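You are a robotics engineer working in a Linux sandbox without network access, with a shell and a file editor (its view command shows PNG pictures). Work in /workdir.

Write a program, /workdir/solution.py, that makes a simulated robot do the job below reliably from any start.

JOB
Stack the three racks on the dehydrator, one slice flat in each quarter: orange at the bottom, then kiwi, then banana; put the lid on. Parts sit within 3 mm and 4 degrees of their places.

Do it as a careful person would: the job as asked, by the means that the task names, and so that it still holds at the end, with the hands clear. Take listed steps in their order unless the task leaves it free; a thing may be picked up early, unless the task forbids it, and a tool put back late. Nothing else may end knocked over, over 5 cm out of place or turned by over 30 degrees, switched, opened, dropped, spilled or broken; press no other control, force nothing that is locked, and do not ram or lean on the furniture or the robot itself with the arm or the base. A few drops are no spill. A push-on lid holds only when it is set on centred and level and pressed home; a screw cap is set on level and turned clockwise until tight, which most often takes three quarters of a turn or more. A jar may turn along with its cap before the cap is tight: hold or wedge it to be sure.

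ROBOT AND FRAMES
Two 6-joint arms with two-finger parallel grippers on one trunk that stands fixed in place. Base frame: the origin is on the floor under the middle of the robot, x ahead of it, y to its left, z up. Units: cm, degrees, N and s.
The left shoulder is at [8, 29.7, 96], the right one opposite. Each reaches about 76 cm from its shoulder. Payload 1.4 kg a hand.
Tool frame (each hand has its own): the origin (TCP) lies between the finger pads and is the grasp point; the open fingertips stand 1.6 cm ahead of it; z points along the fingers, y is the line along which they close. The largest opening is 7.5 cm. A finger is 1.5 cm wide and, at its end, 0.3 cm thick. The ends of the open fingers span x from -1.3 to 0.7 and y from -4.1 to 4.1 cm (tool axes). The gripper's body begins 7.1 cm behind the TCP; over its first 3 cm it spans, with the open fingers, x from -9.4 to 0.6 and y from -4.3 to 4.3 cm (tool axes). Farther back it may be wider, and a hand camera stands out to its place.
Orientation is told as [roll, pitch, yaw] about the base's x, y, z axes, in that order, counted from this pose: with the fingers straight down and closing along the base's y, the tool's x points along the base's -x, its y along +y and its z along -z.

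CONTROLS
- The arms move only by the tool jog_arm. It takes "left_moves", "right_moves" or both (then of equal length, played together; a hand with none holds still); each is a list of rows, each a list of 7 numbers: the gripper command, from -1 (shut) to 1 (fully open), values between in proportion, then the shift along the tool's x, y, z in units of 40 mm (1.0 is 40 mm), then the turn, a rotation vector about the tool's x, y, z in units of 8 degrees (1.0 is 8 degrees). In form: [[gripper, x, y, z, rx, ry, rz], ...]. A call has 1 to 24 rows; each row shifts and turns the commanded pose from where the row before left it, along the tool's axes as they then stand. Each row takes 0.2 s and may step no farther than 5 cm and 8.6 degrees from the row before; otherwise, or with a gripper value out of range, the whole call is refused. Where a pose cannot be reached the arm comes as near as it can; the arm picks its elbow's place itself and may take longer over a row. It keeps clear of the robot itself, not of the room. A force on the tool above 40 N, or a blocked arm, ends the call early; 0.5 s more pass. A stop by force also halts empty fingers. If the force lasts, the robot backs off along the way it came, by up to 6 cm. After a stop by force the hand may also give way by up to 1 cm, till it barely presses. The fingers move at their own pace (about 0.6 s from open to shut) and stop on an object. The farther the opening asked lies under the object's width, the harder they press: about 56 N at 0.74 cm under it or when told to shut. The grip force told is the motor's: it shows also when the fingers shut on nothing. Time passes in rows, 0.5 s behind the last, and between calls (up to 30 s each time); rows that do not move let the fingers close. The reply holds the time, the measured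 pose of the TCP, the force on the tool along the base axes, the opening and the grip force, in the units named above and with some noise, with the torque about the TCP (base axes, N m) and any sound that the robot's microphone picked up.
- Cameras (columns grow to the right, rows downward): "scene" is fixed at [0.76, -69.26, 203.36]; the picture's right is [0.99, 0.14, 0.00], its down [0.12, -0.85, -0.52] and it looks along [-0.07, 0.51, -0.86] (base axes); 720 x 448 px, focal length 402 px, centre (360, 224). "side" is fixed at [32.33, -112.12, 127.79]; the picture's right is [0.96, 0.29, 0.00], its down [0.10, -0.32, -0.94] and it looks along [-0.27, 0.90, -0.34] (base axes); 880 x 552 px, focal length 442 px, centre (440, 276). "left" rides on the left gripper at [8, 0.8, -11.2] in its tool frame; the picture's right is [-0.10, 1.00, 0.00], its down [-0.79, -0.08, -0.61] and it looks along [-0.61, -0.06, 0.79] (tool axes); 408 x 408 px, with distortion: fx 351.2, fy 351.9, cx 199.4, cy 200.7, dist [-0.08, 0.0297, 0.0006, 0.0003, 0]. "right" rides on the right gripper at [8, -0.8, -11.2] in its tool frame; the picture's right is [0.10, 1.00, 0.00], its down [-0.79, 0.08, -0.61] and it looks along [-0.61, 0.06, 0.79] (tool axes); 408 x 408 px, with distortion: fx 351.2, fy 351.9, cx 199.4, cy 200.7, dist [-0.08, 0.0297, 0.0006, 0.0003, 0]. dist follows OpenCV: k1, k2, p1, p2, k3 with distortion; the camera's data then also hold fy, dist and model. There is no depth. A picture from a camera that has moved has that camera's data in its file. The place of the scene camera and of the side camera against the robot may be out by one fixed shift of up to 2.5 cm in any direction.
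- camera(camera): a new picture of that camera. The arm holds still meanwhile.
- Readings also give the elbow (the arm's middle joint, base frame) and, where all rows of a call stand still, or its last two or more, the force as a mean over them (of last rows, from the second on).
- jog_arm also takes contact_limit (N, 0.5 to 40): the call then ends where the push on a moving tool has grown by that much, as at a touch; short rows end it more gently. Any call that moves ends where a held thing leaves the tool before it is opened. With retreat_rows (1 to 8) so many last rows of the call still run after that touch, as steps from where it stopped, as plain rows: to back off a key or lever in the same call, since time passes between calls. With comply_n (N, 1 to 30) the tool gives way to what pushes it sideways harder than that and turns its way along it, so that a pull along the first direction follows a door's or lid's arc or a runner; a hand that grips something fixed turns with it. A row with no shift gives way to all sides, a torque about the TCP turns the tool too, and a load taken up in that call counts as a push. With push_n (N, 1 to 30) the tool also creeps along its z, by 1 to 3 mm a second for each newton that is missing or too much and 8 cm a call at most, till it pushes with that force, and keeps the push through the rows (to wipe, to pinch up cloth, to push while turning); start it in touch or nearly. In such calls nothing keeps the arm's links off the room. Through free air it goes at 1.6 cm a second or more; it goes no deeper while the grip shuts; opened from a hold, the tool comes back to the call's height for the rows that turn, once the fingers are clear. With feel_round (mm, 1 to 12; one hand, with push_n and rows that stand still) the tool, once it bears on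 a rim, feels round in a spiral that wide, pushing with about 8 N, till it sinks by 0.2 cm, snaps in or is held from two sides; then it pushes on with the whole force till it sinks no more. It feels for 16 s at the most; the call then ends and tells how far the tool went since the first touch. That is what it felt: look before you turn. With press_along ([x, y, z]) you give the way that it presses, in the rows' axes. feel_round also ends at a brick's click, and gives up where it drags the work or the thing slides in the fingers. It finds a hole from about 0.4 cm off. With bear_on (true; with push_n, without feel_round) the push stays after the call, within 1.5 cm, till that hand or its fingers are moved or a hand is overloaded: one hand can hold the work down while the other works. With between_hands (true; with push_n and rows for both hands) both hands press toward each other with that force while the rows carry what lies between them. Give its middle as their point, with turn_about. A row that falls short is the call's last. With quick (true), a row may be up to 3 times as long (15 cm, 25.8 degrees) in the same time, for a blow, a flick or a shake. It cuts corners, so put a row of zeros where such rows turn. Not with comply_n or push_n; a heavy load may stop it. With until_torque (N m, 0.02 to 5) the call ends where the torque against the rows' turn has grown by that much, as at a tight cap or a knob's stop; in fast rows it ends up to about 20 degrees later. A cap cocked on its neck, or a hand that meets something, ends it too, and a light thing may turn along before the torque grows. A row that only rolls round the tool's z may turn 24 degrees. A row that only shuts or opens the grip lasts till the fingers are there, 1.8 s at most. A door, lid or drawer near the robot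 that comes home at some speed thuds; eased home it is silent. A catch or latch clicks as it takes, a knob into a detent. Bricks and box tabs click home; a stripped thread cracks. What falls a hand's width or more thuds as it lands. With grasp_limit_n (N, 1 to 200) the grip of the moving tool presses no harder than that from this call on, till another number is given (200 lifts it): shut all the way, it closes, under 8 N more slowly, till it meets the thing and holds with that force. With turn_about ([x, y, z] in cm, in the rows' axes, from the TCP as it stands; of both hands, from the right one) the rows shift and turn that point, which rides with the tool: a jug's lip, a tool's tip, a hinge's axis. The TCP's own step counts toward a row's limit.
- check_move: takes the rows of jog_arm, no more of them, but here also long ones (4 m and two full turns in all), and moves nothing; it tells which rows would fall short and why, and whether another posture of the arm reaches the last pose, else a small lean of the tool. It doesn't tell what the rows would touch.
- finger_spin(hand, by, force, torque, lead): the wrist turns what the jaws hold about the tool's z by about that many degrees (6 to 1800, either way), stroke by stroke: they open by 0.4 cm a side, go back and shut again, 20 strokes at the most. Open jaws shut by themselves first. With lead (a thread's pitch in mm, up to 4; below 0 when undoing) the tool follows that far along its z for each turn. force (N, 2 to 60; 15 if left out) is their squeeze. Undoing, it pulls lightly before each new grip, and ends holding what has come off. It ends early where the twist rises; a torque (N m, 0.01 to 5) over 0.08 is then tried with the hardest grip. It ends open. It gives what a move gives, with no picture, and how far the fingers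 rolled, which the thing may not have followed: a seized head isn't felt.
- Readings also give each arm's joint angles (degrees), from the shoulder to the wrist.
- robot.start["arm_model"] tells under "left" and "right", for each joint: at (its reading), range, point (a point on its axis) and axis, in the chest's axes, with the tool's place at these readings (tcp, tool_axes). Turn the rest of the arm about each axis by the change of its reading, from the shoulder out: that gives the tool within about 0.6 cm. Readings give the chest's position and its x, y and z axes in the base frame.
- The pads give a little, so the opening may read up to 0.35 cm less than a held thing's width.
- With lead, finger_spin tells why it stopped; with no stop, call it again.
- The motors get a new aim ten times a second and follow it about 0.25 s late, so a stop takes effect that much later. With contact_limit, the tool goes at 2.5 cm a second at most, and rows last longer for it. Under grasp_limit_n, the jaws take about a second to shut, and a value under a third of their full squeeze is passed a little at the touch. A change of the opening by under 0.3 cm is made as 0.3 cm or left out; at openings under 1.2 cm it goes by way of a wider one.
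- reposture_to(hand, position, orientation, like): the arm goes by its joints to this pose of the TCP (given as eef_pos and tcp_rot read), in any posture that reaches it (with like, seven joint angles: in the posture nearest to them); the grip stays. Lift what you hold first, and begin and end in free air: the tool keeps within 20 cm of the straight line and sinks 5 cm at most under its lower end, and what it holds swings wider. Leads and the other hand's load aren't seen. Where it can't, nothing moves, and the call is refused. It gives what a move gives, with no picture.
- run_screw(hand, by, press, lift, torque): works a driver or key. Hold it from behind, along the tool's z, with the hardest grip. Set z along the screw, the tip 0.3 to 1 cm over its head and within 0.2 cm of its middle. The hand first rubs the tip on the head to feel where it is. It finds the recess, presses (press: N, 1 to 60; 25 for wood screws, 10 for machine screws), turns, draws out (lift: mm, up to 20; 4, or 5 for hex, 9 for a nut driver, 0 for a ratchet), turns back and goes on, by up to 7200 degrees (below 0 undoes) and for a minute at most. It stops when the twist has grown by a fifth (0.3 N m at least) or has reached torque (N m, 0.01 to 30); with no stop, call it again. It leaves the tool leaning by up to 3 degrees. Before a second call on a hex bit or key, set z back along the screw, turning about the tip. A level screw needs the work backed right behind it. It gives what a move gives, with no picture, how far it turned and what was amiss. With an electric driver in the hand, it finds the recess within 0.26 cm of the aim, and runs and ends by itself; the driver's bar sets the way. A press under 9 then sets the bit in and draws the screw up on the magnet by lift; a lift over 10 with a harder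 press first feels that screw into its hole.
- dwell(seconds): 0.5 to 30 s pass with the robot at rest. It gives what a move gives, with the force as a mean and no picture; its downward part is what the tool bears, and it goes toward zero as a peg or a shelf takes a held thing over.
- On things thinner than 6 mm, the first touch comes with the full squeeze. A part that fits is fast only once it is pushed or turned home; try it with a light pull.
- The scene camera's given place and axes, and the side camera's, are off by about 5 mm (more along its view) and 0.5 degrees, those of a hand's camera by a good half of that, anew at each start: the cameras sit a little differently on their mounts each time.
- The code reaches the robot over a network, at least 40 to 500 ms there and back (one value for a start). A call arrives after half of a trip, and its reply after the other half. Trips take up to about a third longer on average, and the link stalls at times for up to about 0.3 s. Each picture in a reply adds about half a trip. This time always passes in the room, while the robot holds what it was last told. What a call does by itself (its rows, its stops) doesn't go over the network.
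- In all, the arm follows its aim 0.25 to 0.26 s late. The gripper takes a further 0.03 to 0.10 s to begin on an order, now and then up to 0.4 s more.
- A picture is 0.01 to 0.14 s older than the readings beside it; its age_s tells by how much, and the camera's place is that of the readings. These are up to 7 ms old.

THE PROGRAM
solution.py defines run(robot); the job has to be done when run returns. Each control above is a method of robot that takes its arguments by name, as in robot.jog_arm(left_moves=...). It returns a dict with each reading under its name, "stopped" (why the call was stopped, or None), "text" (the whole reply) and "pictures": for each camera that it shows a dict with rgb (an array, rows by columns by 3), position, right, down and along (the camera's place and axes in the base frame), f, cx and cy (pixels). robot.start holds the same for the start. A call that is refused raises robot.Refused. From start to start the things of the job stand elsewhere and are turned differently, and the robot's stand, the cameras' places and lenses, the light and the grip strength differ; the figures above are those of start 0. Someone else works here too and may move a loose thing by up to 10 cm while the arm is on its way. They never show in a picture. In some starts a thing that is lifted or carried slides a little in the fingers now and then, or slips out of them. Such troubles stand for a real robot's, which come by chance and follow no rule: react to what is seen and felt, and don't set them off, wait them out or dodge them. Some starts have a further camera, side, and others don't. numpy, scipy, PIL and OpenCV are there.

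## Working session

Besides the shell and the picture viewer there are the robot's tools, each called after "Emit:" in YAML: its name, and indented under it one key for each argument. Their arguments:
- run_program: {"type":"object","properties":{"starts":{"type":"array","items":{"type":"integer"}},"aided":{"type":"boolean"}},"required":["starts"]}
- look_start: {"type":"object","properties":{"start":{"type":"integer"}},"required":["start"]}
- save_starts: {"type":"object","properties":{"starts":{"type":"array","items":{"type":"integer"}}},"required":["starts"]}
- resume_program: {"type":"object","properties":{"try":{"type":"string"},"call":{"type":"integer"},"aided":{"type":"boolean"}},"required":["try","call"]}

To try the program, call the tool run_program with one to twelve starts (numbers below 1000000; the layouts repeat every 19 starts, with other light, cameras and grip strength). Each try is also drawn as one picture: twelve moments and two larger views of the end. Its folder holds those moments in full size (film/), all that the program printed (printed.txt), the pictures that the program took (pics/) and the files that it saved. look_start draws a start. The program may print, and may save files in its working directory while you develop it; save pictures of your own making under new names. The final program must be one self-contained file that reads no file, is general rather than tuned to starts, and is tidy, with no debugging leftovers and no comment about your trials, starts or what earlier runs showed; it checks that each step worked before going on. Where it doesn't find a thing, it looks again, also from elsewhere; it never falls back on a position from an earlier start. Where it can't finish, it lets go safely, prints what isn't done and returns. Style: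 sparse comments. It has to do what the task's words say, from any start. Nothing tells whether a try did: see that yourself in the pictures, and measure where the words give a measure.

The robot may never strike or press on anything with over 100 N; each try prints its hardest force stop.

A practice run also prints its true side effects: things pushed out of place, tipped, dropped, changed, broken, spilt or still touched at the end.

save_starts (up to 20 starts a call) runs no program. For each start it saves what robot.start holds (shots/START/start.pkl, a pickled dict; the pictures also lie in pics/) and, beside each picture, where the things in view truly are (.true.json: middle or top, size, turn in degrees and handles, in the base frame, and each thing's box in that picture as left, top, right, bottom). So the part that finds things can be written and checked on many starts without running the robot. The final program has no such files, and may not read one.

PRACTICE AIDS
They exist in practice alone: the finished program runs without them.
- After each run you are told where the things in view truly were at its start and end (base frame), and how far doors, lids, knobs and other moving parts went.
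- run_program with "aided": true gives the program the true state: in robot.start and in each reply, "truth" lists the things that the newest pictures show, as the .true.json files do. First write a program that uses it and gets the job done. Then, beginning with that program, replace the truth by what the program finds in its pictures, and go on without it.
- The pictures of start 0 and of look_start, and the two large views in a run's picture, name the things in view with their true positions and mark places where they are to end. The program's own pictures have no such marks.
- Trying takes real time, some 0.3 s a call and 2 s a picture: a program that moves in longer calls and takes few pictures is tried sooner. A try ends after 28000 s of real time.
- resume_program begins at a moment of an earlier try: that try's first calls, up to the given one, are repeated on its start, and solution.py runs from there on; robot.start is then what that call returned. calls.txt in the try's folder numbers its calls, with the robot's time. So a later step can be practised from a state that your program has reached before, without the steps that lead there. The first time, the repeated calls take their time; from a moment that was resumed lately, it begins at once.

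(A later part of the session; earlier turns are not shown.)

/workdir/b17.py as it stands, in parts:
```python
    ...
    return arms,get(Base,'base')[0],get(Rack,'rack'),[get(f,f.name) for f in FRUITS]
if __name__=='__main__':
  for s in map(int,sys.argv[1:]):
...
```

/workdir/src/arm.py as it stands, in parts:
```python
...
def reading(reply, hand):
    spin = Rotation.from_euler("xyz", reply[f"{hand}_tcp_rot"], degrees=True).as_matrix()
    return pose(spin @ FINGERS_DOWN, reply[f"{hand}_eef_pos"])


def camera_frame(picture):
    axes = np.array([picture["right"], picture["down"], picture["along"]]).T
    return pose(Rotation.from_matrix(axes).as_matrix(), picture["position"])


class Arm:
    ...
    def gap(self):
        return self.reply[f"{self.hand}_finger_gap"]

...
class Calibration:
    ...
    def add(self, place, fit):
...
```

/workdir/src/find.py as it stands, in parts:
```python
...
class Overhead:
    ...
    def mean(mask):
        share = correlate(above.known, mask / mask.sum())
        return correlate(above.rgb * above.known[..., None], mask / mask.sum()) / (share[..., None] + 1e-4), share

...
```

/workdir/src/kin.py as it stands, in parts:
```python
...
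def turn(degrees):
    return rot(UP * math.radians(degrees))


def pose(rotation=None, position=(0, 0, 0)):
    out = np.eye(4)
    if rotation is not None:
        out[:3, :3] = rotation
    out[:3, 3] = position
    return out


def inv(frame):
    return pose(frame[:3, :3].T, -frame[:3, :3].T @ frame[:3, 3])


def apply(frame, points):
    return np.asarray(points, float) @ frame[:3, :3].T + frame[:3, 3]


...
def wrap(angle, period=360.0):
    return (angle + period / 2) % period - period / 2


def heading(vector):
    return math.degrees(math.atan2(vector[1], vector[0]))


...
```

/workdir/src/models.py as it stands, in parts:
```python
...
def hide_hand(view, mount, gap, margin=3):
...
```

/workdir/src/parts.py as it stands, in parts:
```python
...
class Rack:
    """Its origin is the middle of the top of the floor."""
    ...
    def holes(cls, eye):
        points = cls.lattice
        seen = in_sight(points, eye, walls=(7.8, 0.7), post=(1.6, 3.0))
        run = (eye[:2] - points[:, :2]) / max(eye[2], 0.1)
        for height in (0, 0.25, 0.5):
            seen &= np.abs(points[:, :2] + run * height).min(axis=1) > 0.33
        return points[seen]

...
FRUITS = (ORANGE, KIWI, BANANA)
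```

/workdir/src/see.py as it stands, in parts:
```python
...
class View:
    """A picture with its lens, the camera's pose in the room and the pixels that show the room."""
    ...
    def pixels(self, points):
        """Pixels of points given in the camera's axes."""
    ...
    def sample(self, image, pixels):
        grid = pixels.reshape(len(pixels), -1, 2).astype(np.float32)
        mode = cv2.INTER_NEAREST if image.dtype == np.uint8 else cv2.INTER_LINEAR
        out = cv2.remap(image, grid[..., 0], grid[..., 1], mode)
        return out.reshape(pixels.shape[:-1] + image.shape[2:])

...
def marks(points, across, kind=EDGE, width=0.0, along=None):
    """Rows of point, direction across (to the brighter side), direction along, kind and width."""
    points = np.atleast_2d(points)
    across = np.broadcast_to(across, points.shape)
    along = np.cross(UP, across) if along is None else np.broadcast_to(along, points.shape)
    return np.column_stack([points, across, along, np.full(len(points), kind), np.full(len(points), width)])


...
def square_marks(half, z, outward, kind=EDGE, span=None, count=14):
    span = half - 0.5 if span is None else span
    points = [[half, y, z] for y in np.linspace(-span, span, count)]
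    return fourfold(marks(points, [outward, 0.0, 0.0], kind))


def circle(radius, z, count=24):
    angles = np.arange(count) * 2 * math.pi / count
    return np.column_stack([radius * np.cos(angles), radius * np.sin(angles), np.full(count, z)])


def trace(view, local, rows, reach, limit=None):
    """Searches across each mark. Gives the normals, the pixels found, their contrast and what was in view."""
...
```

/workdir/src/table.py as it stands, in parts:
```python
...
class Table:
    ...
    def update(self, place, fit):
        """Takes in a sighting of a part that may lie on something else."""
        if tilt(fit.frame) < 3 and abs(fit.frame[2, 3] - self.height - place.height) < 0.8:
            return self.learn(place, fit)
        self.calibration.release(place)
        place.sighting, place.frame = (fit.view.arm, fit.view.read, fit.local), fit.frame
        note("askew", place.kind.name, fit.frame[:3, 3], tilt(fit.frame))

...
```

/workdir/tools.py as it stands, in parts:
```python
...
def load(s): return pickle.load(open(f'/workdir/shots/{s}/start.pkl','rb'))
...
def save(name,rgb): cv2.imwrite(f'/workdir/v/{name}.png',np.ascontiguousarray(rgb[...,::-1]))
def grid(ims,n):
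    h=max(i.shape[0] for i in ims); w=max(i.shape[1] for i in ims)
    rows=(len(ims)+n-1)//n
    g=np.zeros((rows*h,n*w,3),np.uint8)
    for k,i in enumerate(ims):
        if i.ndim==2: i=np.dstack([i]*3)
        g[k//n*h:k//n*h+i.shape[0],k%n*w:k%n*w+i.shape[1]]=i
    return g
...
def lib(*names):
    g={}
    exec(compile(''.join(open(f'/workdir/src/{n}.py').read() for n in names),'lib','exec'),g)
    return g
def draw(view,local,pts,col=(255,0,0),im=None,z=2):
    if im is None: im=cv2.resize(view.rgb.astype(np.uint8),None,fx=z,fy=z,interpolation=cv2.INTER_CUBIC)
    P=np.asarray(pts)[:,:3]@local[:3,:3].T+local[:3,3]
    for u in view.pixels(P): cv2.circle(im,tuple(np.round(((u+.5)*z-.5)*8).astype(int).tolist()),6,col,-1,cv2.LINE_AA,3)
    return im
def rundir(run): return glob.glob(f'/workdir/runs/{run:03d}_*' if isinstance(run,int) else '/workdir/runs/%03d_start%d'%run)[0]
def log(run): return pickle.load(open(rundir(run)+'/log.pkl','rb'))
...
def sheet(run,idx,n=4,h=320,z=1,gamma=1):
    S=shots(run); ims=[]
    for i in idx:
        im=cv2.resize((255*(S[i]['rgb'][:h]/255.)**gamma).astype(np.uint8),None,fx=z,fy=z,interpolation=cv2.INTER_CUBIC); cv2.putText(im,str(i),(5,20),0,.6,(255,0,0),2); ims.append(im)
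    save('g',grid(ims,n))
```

```bash
cd /workdir && grep -v -e ' base ' -e mount -e ' ck$' runs/009_start2/notes.txt | tail -42 | cut -c1-170; python -c "
from tools import *
sheet(9,[28,29,30,40,41,42,43,44,45,58,60,61],n=4,h=300,z=1.2)
"
```

```text
[521 836 p100] MOVE kiwi left 6.25 lean 28 [40.92 40.54 88.06] to [42.08 40.3  88.06] True
[523 839 p101] seen kiwi [ 0.   0.  -0.5 -0.1  0.1  0. ] err[-23.   2.  14.] t0
[527 845 p101] at grasp [-1.3  0.3 -0.  -0.1  0.   0.1] lag [-1.4 -1.   1.4 -0.9 -0.4  0.3] F [0.2, 0.0, 1.1]
[528 847 p101] grip 3.84 3.40
[530 850 p101] TROUBLE the fingers missed the kiwi
[530 850 p101] MOVE kiwi left 6.54 lean 28 [41.04 40.84 88.06] to [42.08 40.3  88.06] True
[532 853 p102] seen kiwi [ 0.   0.  -0.3 -0.  -0.   0. ] err[-23.   2.  14.] t0
[536 859 p102] at grasp [-0.4 -0.3 -0.2 -0.   0.  -0.1] lag [-0.9 -1.2  2.2 -1.  -0.3  0.5] F [0.0, -0.8, 0.0]
[537 861 p102] grip 3.84 3.60
[539 864 p102] TROUBLE the fingers missed the kiwi
[539 864 p102] MOVE kiwi left 6.50 lean 28 [41.11 41.03 88.06] to [42.08 40.3  88.06] True
[541 867 p103] seen kiwi [ 0.   0.  -0.7  0.   0.1  0. ] err[-23.   1.  14.] t0
[545 873 p103] at grasp [ 0.1 -0.6  0.2 -0.3 -0.1  0.1] lag [-1.7 -1.   2.  -0.9 -0.1  0.3] F [-0.5, 0.3, 0.5]
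[546 875 p103] grip 3.89 3.90
[548 877 p103] TROUBLE the fingers missed the kiwi
[549 878 p103] MOVE kiwi left 6.03 lean 28 [41.15 41.24 88.06] to [42.08 40.3  88.06] True
[551 881 p104] seen kiwi [ 0.   0.  -0.1  0.   0.  -0. ] err[-24.   2.  14.] t0
[554 886 p104] at grasp [-0.7 -0.4  0.4 -0.3 -0.   0.2] lag [-1.3 -1.1  1.9 -0.6  0.1  0.3] F [-1.6, 0.6, 0.5]
[555 888 p104] grip 4.03 2.40
[558 892 p105] load 0.92 24 [11.5 -5.3 -6.1 -0.3 -1.9 -0. ] err[-11.   0.   8.] t1
[558 892 p105] rack 0.96 263 [ 0.7 -0.1  0.   0.4 -0.2 -0.2]
[564 899 p105] at put [0.4 0.2 1.1 0.  0.  0.1] F [-0.3, 0.1, -0.2] ([43.2, 40.2, 86.8], -89.0, 0, [86.3, 87.4])
[567 902 p106] laid [-11.09   1.62   0.  ] true (array([ 3.37, -3.43]), 0, 0.4)
[567 902 p106] MOVE kiwi left 6.30 lean 28 [40.97 40.44 88.06] to [42.08 40.28 88.06] True
[569 907 p107] seen kiwi [ 0.   0.  -0.5 -0.1  0.1  0. ] err[-22.   2.  14.] t0
[573 913 p107] at grasp [-0.2 -0.7 -0.3 -0.1 -0.2  0.3] lag [-1.  -1.8  2.  -1.  -0.4  0.5] F [-0.4, 0.4, -0.6]
[574 915 p107] grip 3.86 4.30
[576 917 p107] TROUBLE the fingers missed the kiwi
[576 917 p107] MOVE kiwi left 6.46 lean 28 [40.99 40.38 88.06] to [42.08 40.28 88.06] True
[578 920 p108] seen kiwi [ 0.   0.  -0.4 -0.1  0.1 -0. ] err[-22.   2.  14.] t0
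[582 926 p108] at grasp [-0.3 -1.  -0.  -0.4 -0.   0.1] lag [-1.5 -1.6  1.5 -0.9 -0.5  0.3] F [0.6, 0.3, 0.6]
[583 928 p108] grip 4.03 2.80
[586 931 p109] load 0.73 19 [ 6.9 -1.5 -3.7  0.1 -0.9  0. ] err[-15.  -1.  11.] t1
[586 931 p109] rack 0.97 258 [ 0.6  0.2  0.6  0.5 -0.2 -0.2]
[593 939 p109] at put [ 0.  -0.7  0.6  0.1 -0.1  0.2] F [-0.4, -0.6, 0.6] ([43.6, 40.2, 86.6], -86.0, 0, [86.0, 87.1])
[596 942 p110] laid [-6.68  1.    0.  ] true (array([ 3.66, -3.7 ]), 0, 0.4)
[596 942 p110] MOVE kiwi left 6.89 lean 28 [54.75  5.04 77.08] to [36.19 46.69 88.08] True
[598 950 p111] seen kiwi [ 0.   0.   1.5 -0.2 -0.1  0. ] err[-17.  -0.  16.] t0
[604 958 p111] at grasp [ 1.2 -0.1 -0.7  0.1  0.4 -0. ] lag [ 3.  -0.4  5.2 -1.  -0.1  0.6] F [0.8, -0.9, 4.2]
[605 960 p111] grip 3.91 2.80
[607 962 p111] TROUBLE the fingers missed the kiwi
[607 962 p111] GAVE UP too many tries failed
```

View /workdir/v/g.png

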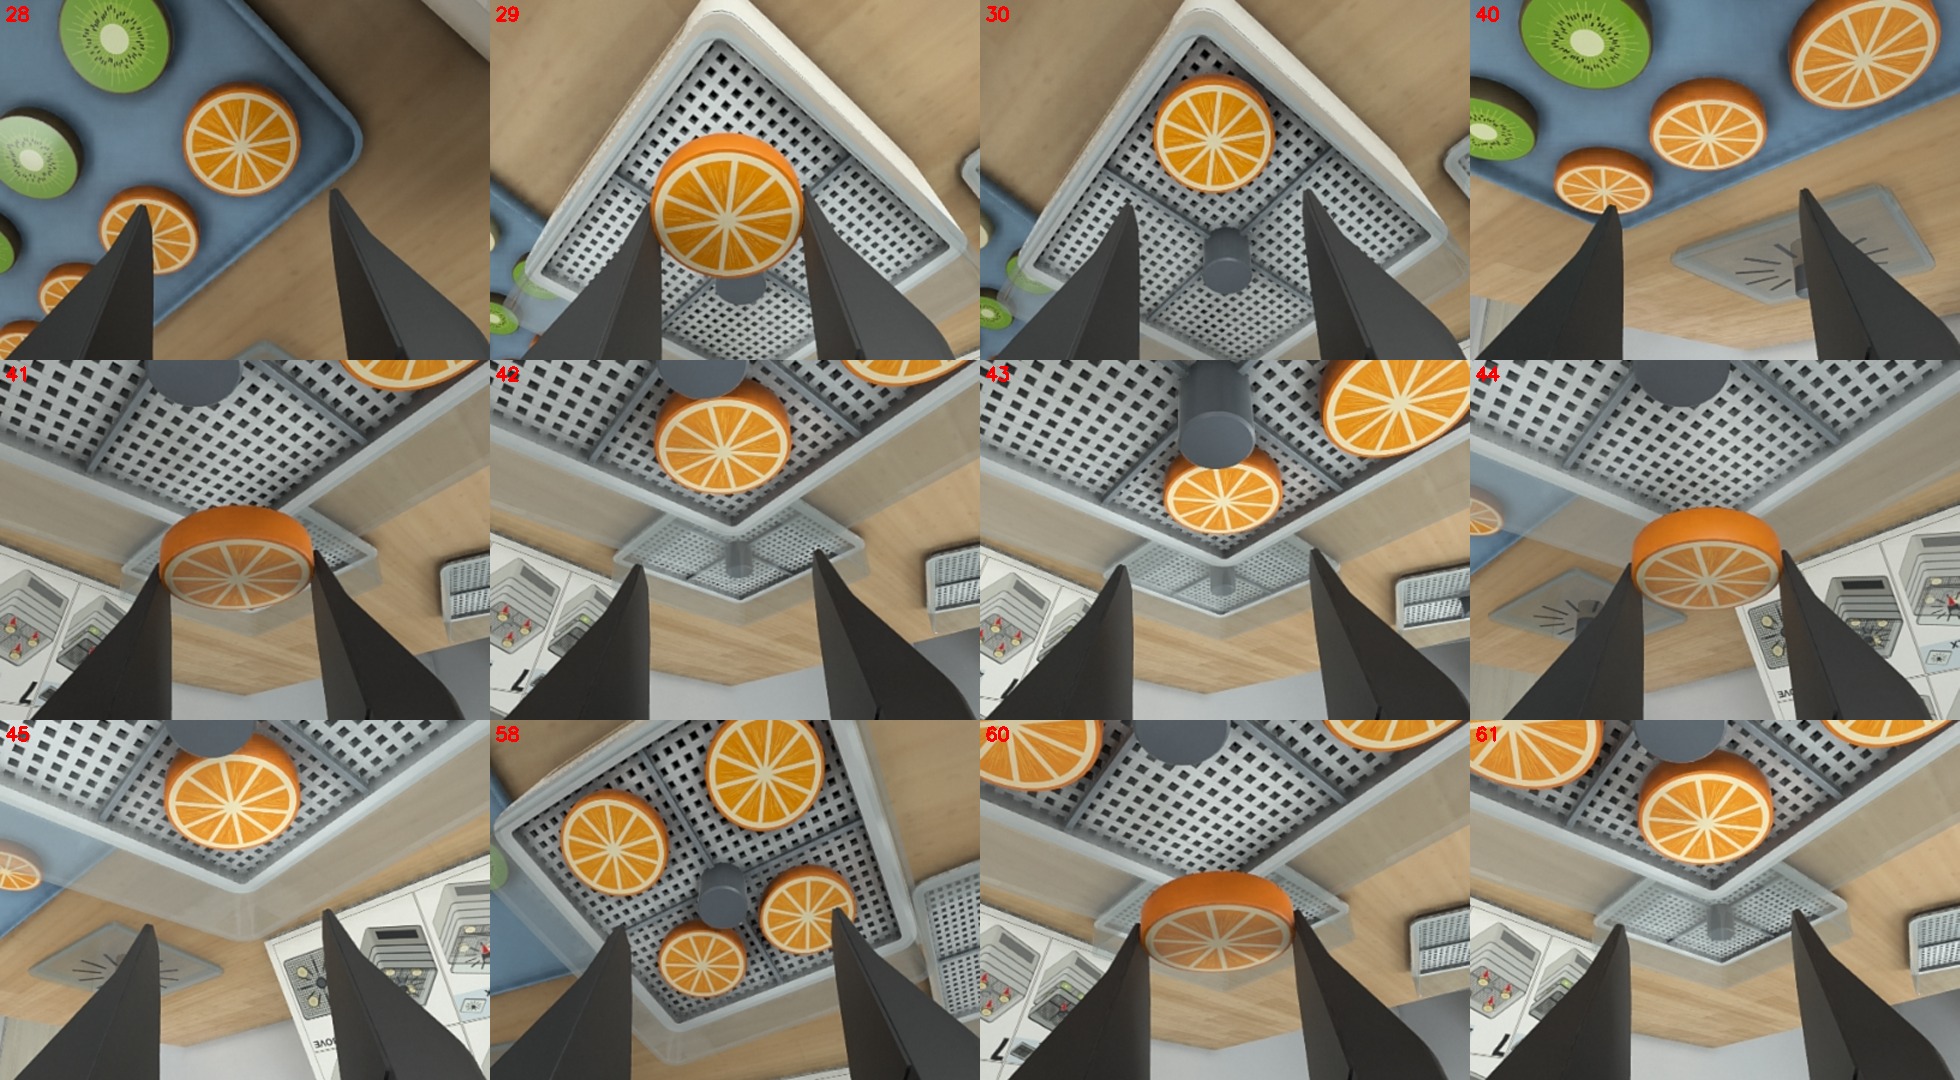

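```bash
cd /workdir && cat > off.py <<'E'
from tools import *
def note(*a): pass
G=lib('kin','see','models','parts','find','arm','room','table','plan','job'); G['note']=note; globals().update(G)
KINDS={k.name:k for k in (Rack,Lid,*FRUITS)}
class Run:
    def __init__(s,run):
        s.log=log(run); s.meas=pickle.load(open(rundir(run)+'/meas.pkl','rb'))
        s.calls=[i for i,l in enumerate(s.log) if l[0]=='camera']
    def pic(s,i): n,k,r=s.log[s.calls[i]]; return r['pictures'][k['camera']]
    def truth(s,i):
        r=s.log[s.calls[i]][2]
        return r.get('truth') or s.log[s.calls[i]-1][2].get('truth',[])
    def last(s,i): return [l for l in s.log[:s.calls[i]] if l[0]!='camera'][-1][2]
    def view(s,m):
        v=View(s.pic(m['pic']),m['frame'],m['cast']); v.free=np.unpackbits(m['free'])[:408*408].reshape(408,408); v.arm=v.read=None; return v
    def of(s,pic,kind): return [m for m in s.meas if m['pic']==pic and m['kind']==kind and abs(m['sig']-(s.pic(pic)['rgb'][:9,:9]/m['cast']).mean(2).sum())<.5]
def tframe(t,kind): return pose(turn(t['yaw']),[*t['centre'][:2],(sum(t['foot_top_z'])-t['size'][2])/2+kind.origin])
def true_in_room(R,pic,name):
    """true frames of slices in the room frame of this picture, by way of the rack fit"""
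    m=[m for m in R.of(pic,'rack') if m['fit']]
    if not m: return None,[]
    m=m[-1]; F=m['fit'][0]; T=R.truth(pic); racks=[t for t in T if 'rack' in t['name'] and t['centre'][2]>80]
    if not racks: return None,[]
    r=tframe(max(racks,key=lambda t:t['centre'][2]),Rack); d=heading(F[:3,0])-heading(r[:3,0]); r=r@pose(turn(d-wrap(d,90)))
    return R.view(m),[F@inv(r)@tframe(t,KINDS[name]) for t in T if name in t['name'] and t['centre'][2]>r[2,3]]
E
cat > c1.py <<'E'
from off import *
R=Run(9); ims=[]
print([ (m['pic'],m['kind']) for m in R.meas if m['kind']=='rack' and m['fit']])
for pic,name in ((58,'orange'),(41,'orange'),(65,'orange'),(105,'kiwi')):
    v,fs=true_in_room(R,pic,name)
    if v is None: print('no',pic); continue
    k=KINDS[name]; im=None
    for f in fs:
        im=draw(v,inv(v.frame)@f,circle(k.radius,0,40),(0,0,255),im,z=3); im=draw(v,inv(v.frame)@f,circle(k.radius,-k.origin,40),(0,255,0),im,z=3)
    for m in R.of(pic,name):
        if m['fit']: im=draw(v,inv(m['frame'])@m['fit'][0],circle(k.face,0,40),(255,0,0),im,z=3)
    ims.append(im[:800,100:1100])
save('g',grid(ims,2))
E
python c1.py
```

```text
[(13, 'rack'), (13, 'rack'), (13, 'rack'), (13, 'rack'), (25, 'rack'), (26, 'rack'), (27, 'rack'), (29, 'rack'), (32, 'rack'), (35, 'rack'), (38, 'rack'), (41, 'rack'), (44, 'rack'), (47, 'rack'), (50, 'rack'), (53, 'rack'), (56, 'rack'), (58, 'rack'), (60, 'rack'), (63, 'rack'), (65, 'rack'), (67, 'rack'), (69, 'rack'), (70, 'rack'), (71, 'rack'), (72, 'rack'), (73, 'rack'), (75, 'rack'), (80, 'rack'), (83, 'rack'), (87, 'rack'), (91, 'rack'), (94, 'rack'), (98, 'rack'), (105, 'rack'), (109, 'rack')]
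```

View /workdir/v/g.png

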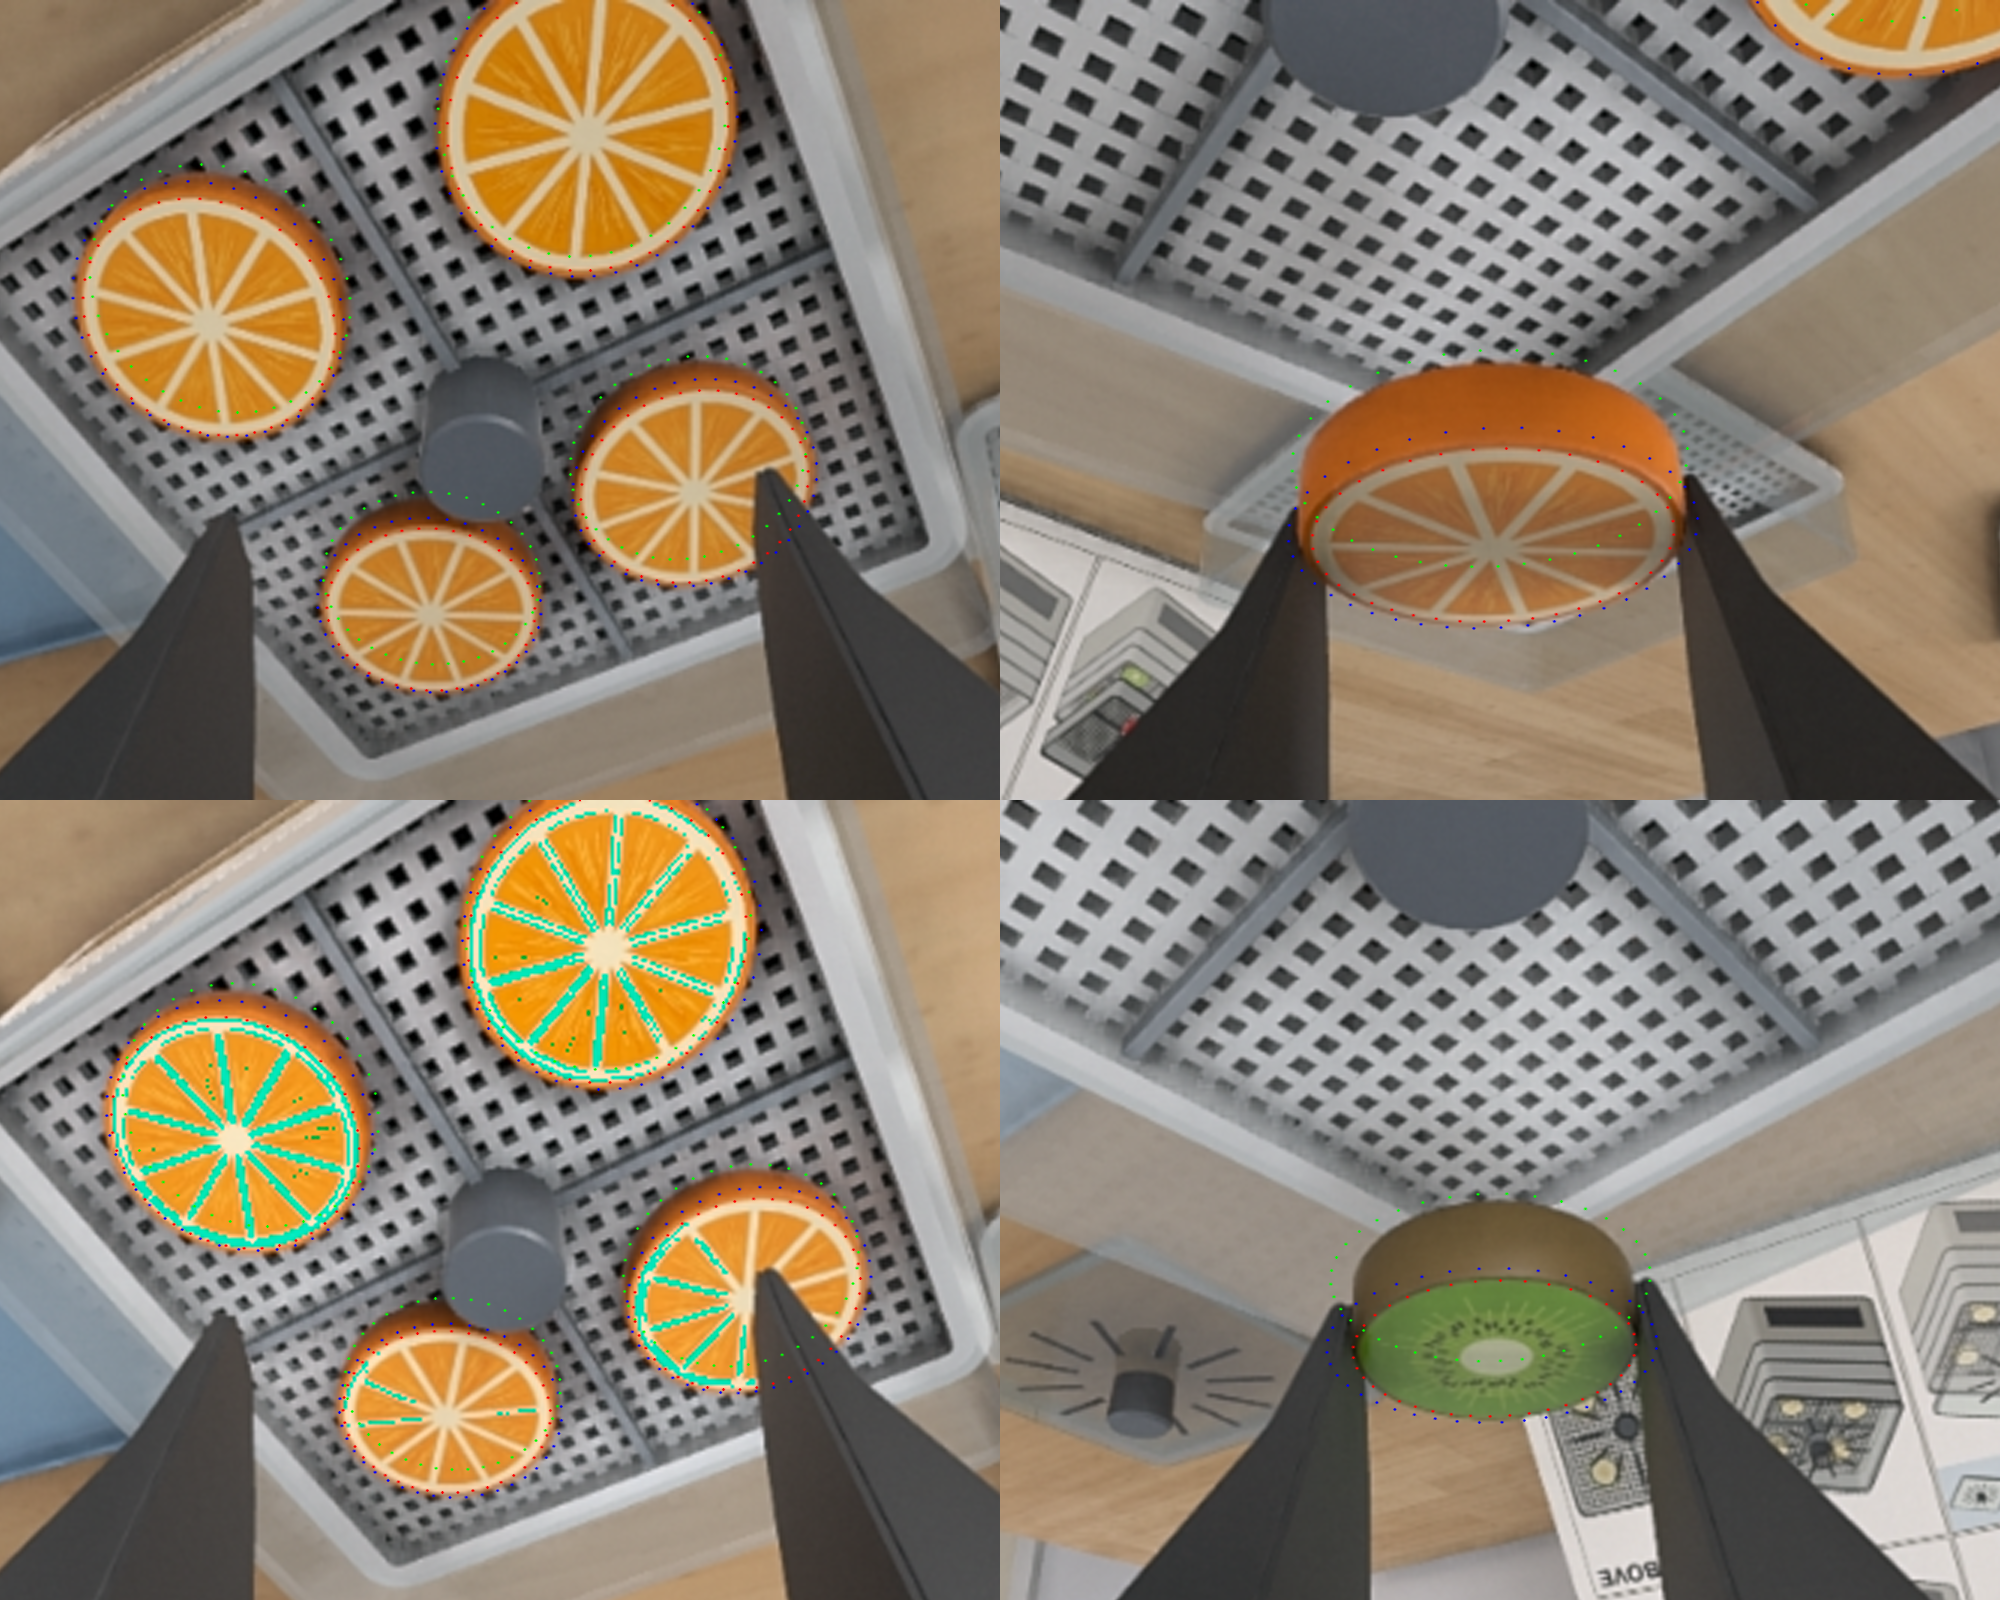

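```bash
cd /workdir && sed -i 's/view.rgb.astype(np.uint8)/np.clip(view.rgb,0,255).astype(np.uint8)/' tools.py && cat > c2.py <<'E'
from off import *
R=Run(9); ims=[]
def rect(v,f,half=3.2,n=240):
    g=np.linspace(-half,half,n); P=np.stack(np.broadcast_arrays(g[:,None],g,0.),-1)
    im=np.clip(v.sample(v.rgb,v.pixels(apply(inv(v.frame)@f,P))),0,255).astype(np.uint8)
    return im
seen=set()
for m in R.meas:
    if m['kind'] in ('kiwi','banana','orange') and m['fit'] and m['pic']>24 and not m['kw']:
        f=m['fit'][0]; v=R.view(m); d=inv(v.frame)@f; e=inv(d)[:3,3]
        if e[2]/np.linalg.norm(e)>.72 and m['fit'][2]>=36 and sum(k==m['kind'] for k,_ in seen)<8:
            seen.add((m['kind'],len(seen))); im=rect(v,f); k=KINDS[m['kind']]
            cv2.circle(im,(120,120),int(k.radius/3.2*120),(0,0,255),1); cv2.putText(im,'%d %.1f'%(m['pic'],(f[2,3]-m['guess'][2,3])*10),(3,14),0,.5,(255,0,0),1); ims.append((m['kind'],im))
save('g',grid([i for k,i in sorted(ims,key=lambda x:x[0])],8))
E
python c2.py; grep -E 'grip|MOVE' runs/009_start2/notes.txt | grep -A1 kiwi | grep grip | awk '{printf "%s/%s ",$5,$6}'; cat shots/2/pics/000_left.true.json | head -c 900
```

```text
4.06/2.70 3.89/3.90 3.86/3.20 4.03/2.70 4.08/2.50 3.91/3.80 4.06/2.80 3.84/6.40 4.06/2.50 4.03/3.40 3.84/4.00 4.08/2.30 3.86/6.20 3.84/3.40 3.84/3.60 3.89/3.90 4.03/2.40 3.86/4.30 4.03/2.80 3.91/2.80 {"time_s": 0.0, "things": [{"name": "dehydrator base", "centre": [38.4, 40.6, 78.2], "size": [18.0, 18.0, 8.5], "yaw": -48.0, "tilt": 0, "foot_top_z": [74.0, 82.5], "box": [152, 20, 389, 249]}, {"name": "drying rack", "centre": [21.3, 57.2, 76.0], "size": [18.0, 18.0, 4.0], "yaw": -62.0, "tilt": 0, "foot_top_z": [74.0, 78.0], "box": [336, -11, 411, 83]}, {"name": "orange slice", "centre": [50.5, 27.2, 75.0],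 "size": [5.5, 5.5, 1.1], "yaw": 122.0, "tilt": 0, "foot_top_z": [74.5, 75.6], "box": [147, 202, 187, 237]}, {"name": "orange slice", "centre": [54.4, 20.9, 75.0], "size": [5.5, 5.5, 1.1], "yaw": 172.0, "tilt": 0, "foot_top_z": [74.5, 75.6], "box": [118, 227, 149, 260]}, {"name": "orange slice", "centre": [58.3, 14.6, 75.0], "size": [5.5, 5.5, 1.1], "yaw": -138.0, "tilt": 0, "foot_top_z": [74.5, 75.6]}, {"name": "orange slice", "centre": [62.1, 8.3, 75.0], "size": [5.5, 5.5, 1.1], "ya
```

View /workdir/v/g.png

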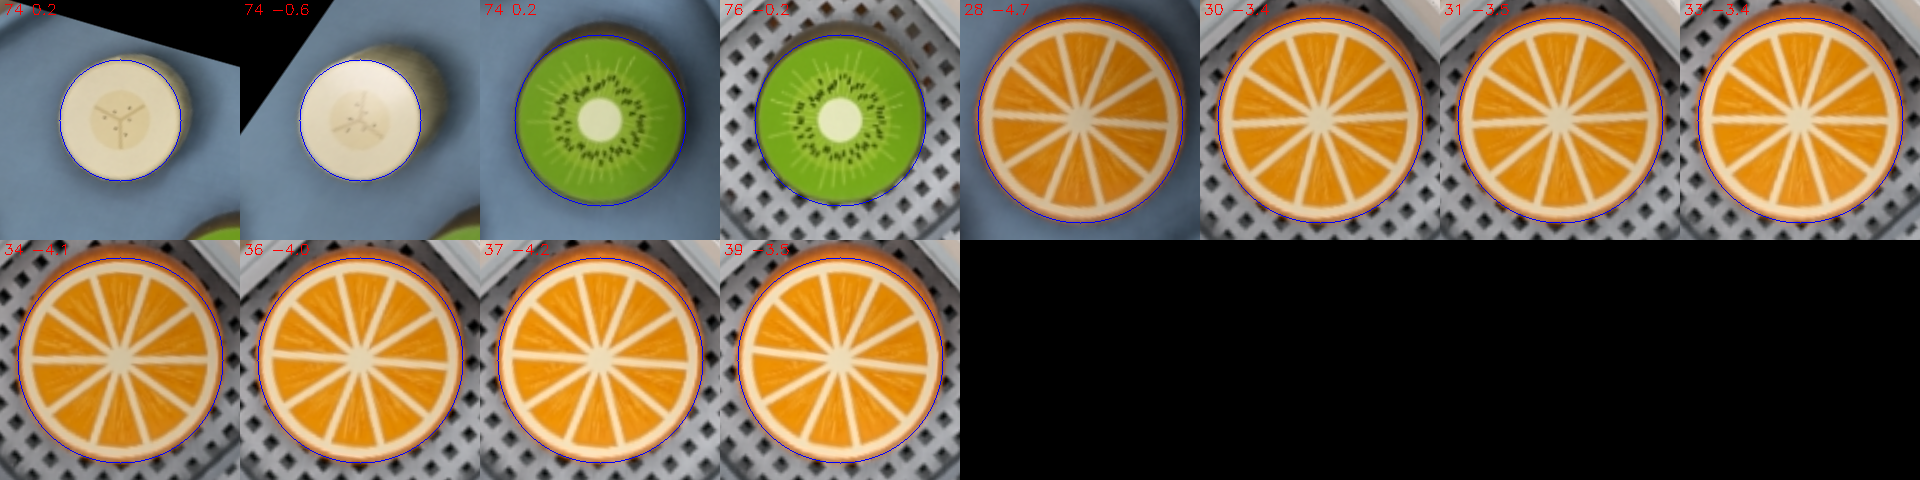

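```bash
cd /workdir && cat > c3.py <<'E'
from off import *
R=Run(9); ims=[]
for pic in (41,29,58,105):
    m=[m for m in R.of(pic,'rack') if m['fit']][-1]; v=R.view(m); l=inv(v.frame)@m['fit'][0]; e=inv(l)[:3,3]; print(pic,e)
    im=draw(v,l,Rack.holes(e),(255,0,0),z=3)
    for z in (0,2.65): im=draw(v,l,circle(1.3,z,40),(0,255,0),im,z=3)
    for h,z in ((9,3.6),(8.6,3.6),(8.1,.6),(8.1,0)): im=draw(v,l,square_marks(h,z,1,count=60),(0,0,255),im,z=3)
    ims.append(im[:700,100:1100])
save('g',grid(ims,2))
E
python c3.py
```

```text
41 [ 3.76 -5.92 12.9 ]
29 [-11.08  -9.92  17.93]
58 [-5.7  -9.78 21.24]
105 [-5.24 -5.15 12.86]
```

View /workdir/v/g.png

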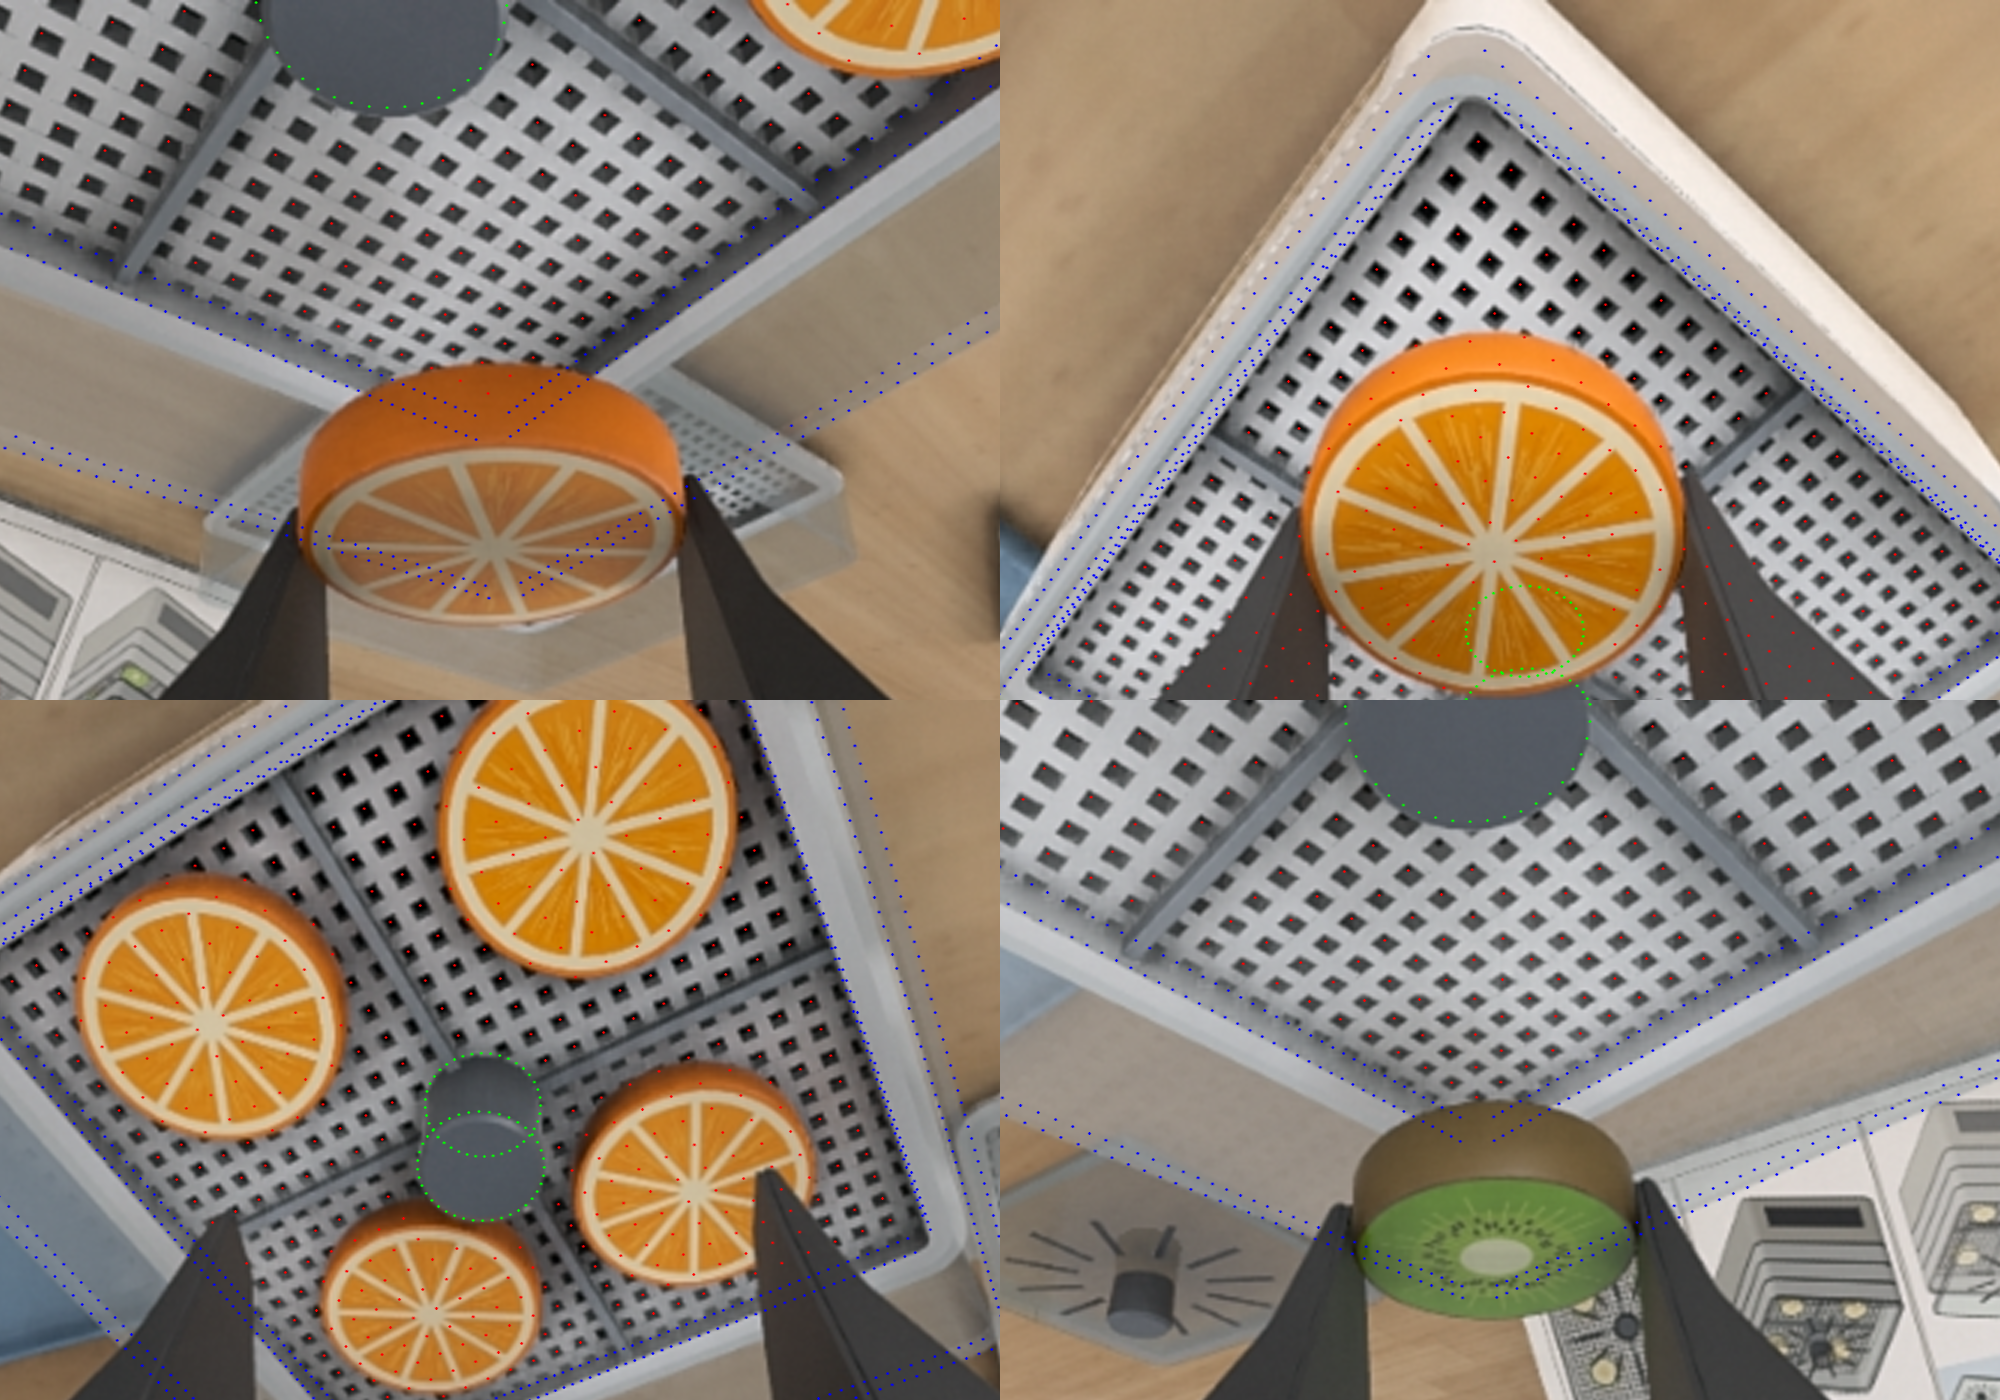

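```bash
cd /workdir && cat > c4.py <<'E'
from off import *
def face_points(v,f,k):
    t=copy.copy(v); t.rgb=np.maximum(v.rgb@k.tint,0)[...,None].repeat(3,2); t.free=np.zeros_like(v.free); t.free[2:-2,2:-2]=1
    hide_hand(t,MOUNT,GAP)
    l=inv(v.frame)@f; p=np.array([0,0,k.face,k.face]); 
    e=inv(l)[:3,3]; a0=heading(e); l=l@pose(turn(a0))
    for reach,lim in ((14,.5),(6,.25),(3,.15)):
        c=circle(1,0,60); pts=c*[p[2],p[3],0]+[p[0],p[1],0]
        n,found,con,vis=trace(t,l,marks(pts,-c),reach,lim); keep=con>.05
        if keep.sum()<25: return None
        p=optimize.least_squares(lambda q:np.sum(n*(t.pixels(apply(l,c*[q[2],q[3],0]+[q[0],q[1],0]))-found),1)[keep],p,loss='cauchy',f_scale=.6).x
    return p,np.degrees(np.arctan2(e[2],np.hypot(*e[:2]))),np.linalg.norm(e),keep.sum()
if __name__=='__main__':
  R=Run(int(sys.argv[1]) if sys.argv[1].isdigit() else eval(sys.argv[1]))
  for pic in sorted({m['pic'] for m in R.meas if m['kind']=='rack' and m['fit'] and m['pic']>27}):
    r=R.last(pic); hand=R.log[R.calls[pic]][1]['camera']; GAP=r[hand+'_finger_gap']; MOUNT=inv(reading(r,hand))@camera_frame(R.pic(pic))
    for name in sys.argv[2:]:
        v,fs=true_in_room(R,pic,name); k=KINDS[name]
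        for f in fs:
            held=f[2,3]-[m for m in R.of(pic,'rack') if m['fit']][-1]['fit'][0][2,3]>3
            o=face_points(v,f,k)
            if o and (held or o[3]>40): print(pic,name,'HELD %.2f'%GAP if held else 'rest     ',o[0],'el %.0f d %.0f n %d'%o[1:])
E
python c4.py 9 orange kiwi
```

```text
29 orange HELD 5.23 [-0.17 -0.02  2.56  2.48] el 55 d 14 n 45
32 orange HELD 5.23 [-0.18 -0.08  2.55  2.49] el 55 d 14 n 44
35 orange HELD 5.11 [-0.11 -0.02  2.62  2.45] el 55 d 15 n 45
38 orange HELD 5.23 [-0.14  0.02  2.57  2.53] el 56 d 15 n 45
41 orange HELD 5.23 [-0.09  0.    2.42  2.45] el 29 d 14 n 45
44 orange HELD 5.11 [-0.21  0.11  2.47  2.43] el 28 d 14 n 44
47 orange HELD 5.14 [-0.11 -0.02  2.44  2.44] el 28 d 14 n 43
50 orange HELD 5.11 [-0.33 -0.18  2.58  2.49] el 44 d 15 n 45
53 orange HELD 5.14 [-0.16 -0.05  2.44  2.42] el 28 d 14 n 43
56 orange HELD 5.26 [-0.07 -0.04  2.4   2.41] el 24 d 14 n 46
58 orange rest      [-0.07 -0.01  2.56  2.57] el 75 d 21 n 49
58 orange rest      [-0.12 -0.07  2.58  2.56] el 62 d 23 n 60
58 orange rest      [-0.11 -0.05  2.58  2.56] el 51 d 26 n 60
58 orange rest      [-0.07  0.03  2.55  2.58] el 56 d 24 n 43
60 orange HELD 5.35 [-0.04  0.12  2.54  2.47] el 26 d 15 n 47
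63 orange HELD 5.11 [ 0.1  -0.11  2.56  2.37] el 26 d 14 n 44
65 orange rest      [-0.02  0.09  2.56  2.57] el 75 d 21 n 53
65 orange rest      [-0.18  0.03  2.57  2.57] el 62 d 23 n 60
65 orange rest      [-0.03  0.09  2.57  2.56] el 51 d 26 n 60
65 orange rest      [-0.06  0.07  2.55  2.58] el 56 d 25 n 48
67 orange HELD 5.23 [-0.29  0.    2.48  2.44] el 28 d 14 n 45
69 orange rest      [-0.02  0.03  2.56  2.58] el 75 d 21 n 50
69 orange rest      [-0.16  0.02  2.59  2.58] el 62 d 23 n 60
69 orange rest      [-0.04  0.01  2.59  2.56] el 51 d 26 n 60
69 orange rest      [-0.07  0.03  2.55  2.58] el 56 d 24 n 47
70 orange rest      [-0.01  0.02  2.58  2.59] el 76 d 21 n 50
70 orange rest      [-0.18  0.03  2.6   2.59] el 63 d 23 n 60
70 orange rest      [-0.04 -0.01  2.58  2.57] el 51 d 26 n 60
70 orange rest      [-0.07  0.    2.54  2.59] el 56 d 25 n 47
75 kiwi HELD 4.06 [-0.13  0.02  2.15  1.94] el 55 d 14 n 42
80 kiwi HELD 4.03 [ 0.15 -0.    2.11  1.88] el 27 d 15 n 43
83 kiwi HELD 4.08 [-0.01 -0.13  2.16  1.92] el 27 d 15 n 44
87 kiwi HELD 4.06 [-0.08  0.24  2.12  1.94] el 27 d 15 n 43
91 kiwi HELD 4.06 [-0.13 -0.    2.07  1.91] el 28 d 15 n 42
94 kiwi HELD 4.03 [-0.12  0.07  2.06  1.9 ] el 28 d 15 n 43
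98 kiwi HELD 4.08 [0.08 0.3  2.11 1.92] el 27 d 15 n 44
105 kiwi HELD 4.03 [-0.02 -0.05  2.06  1.9 ] el 27 d 15 n 45
109 kiwi HELD 4.03 [-0.05 -0.02  2.05  1.88] el 28 d 15 n 45
```

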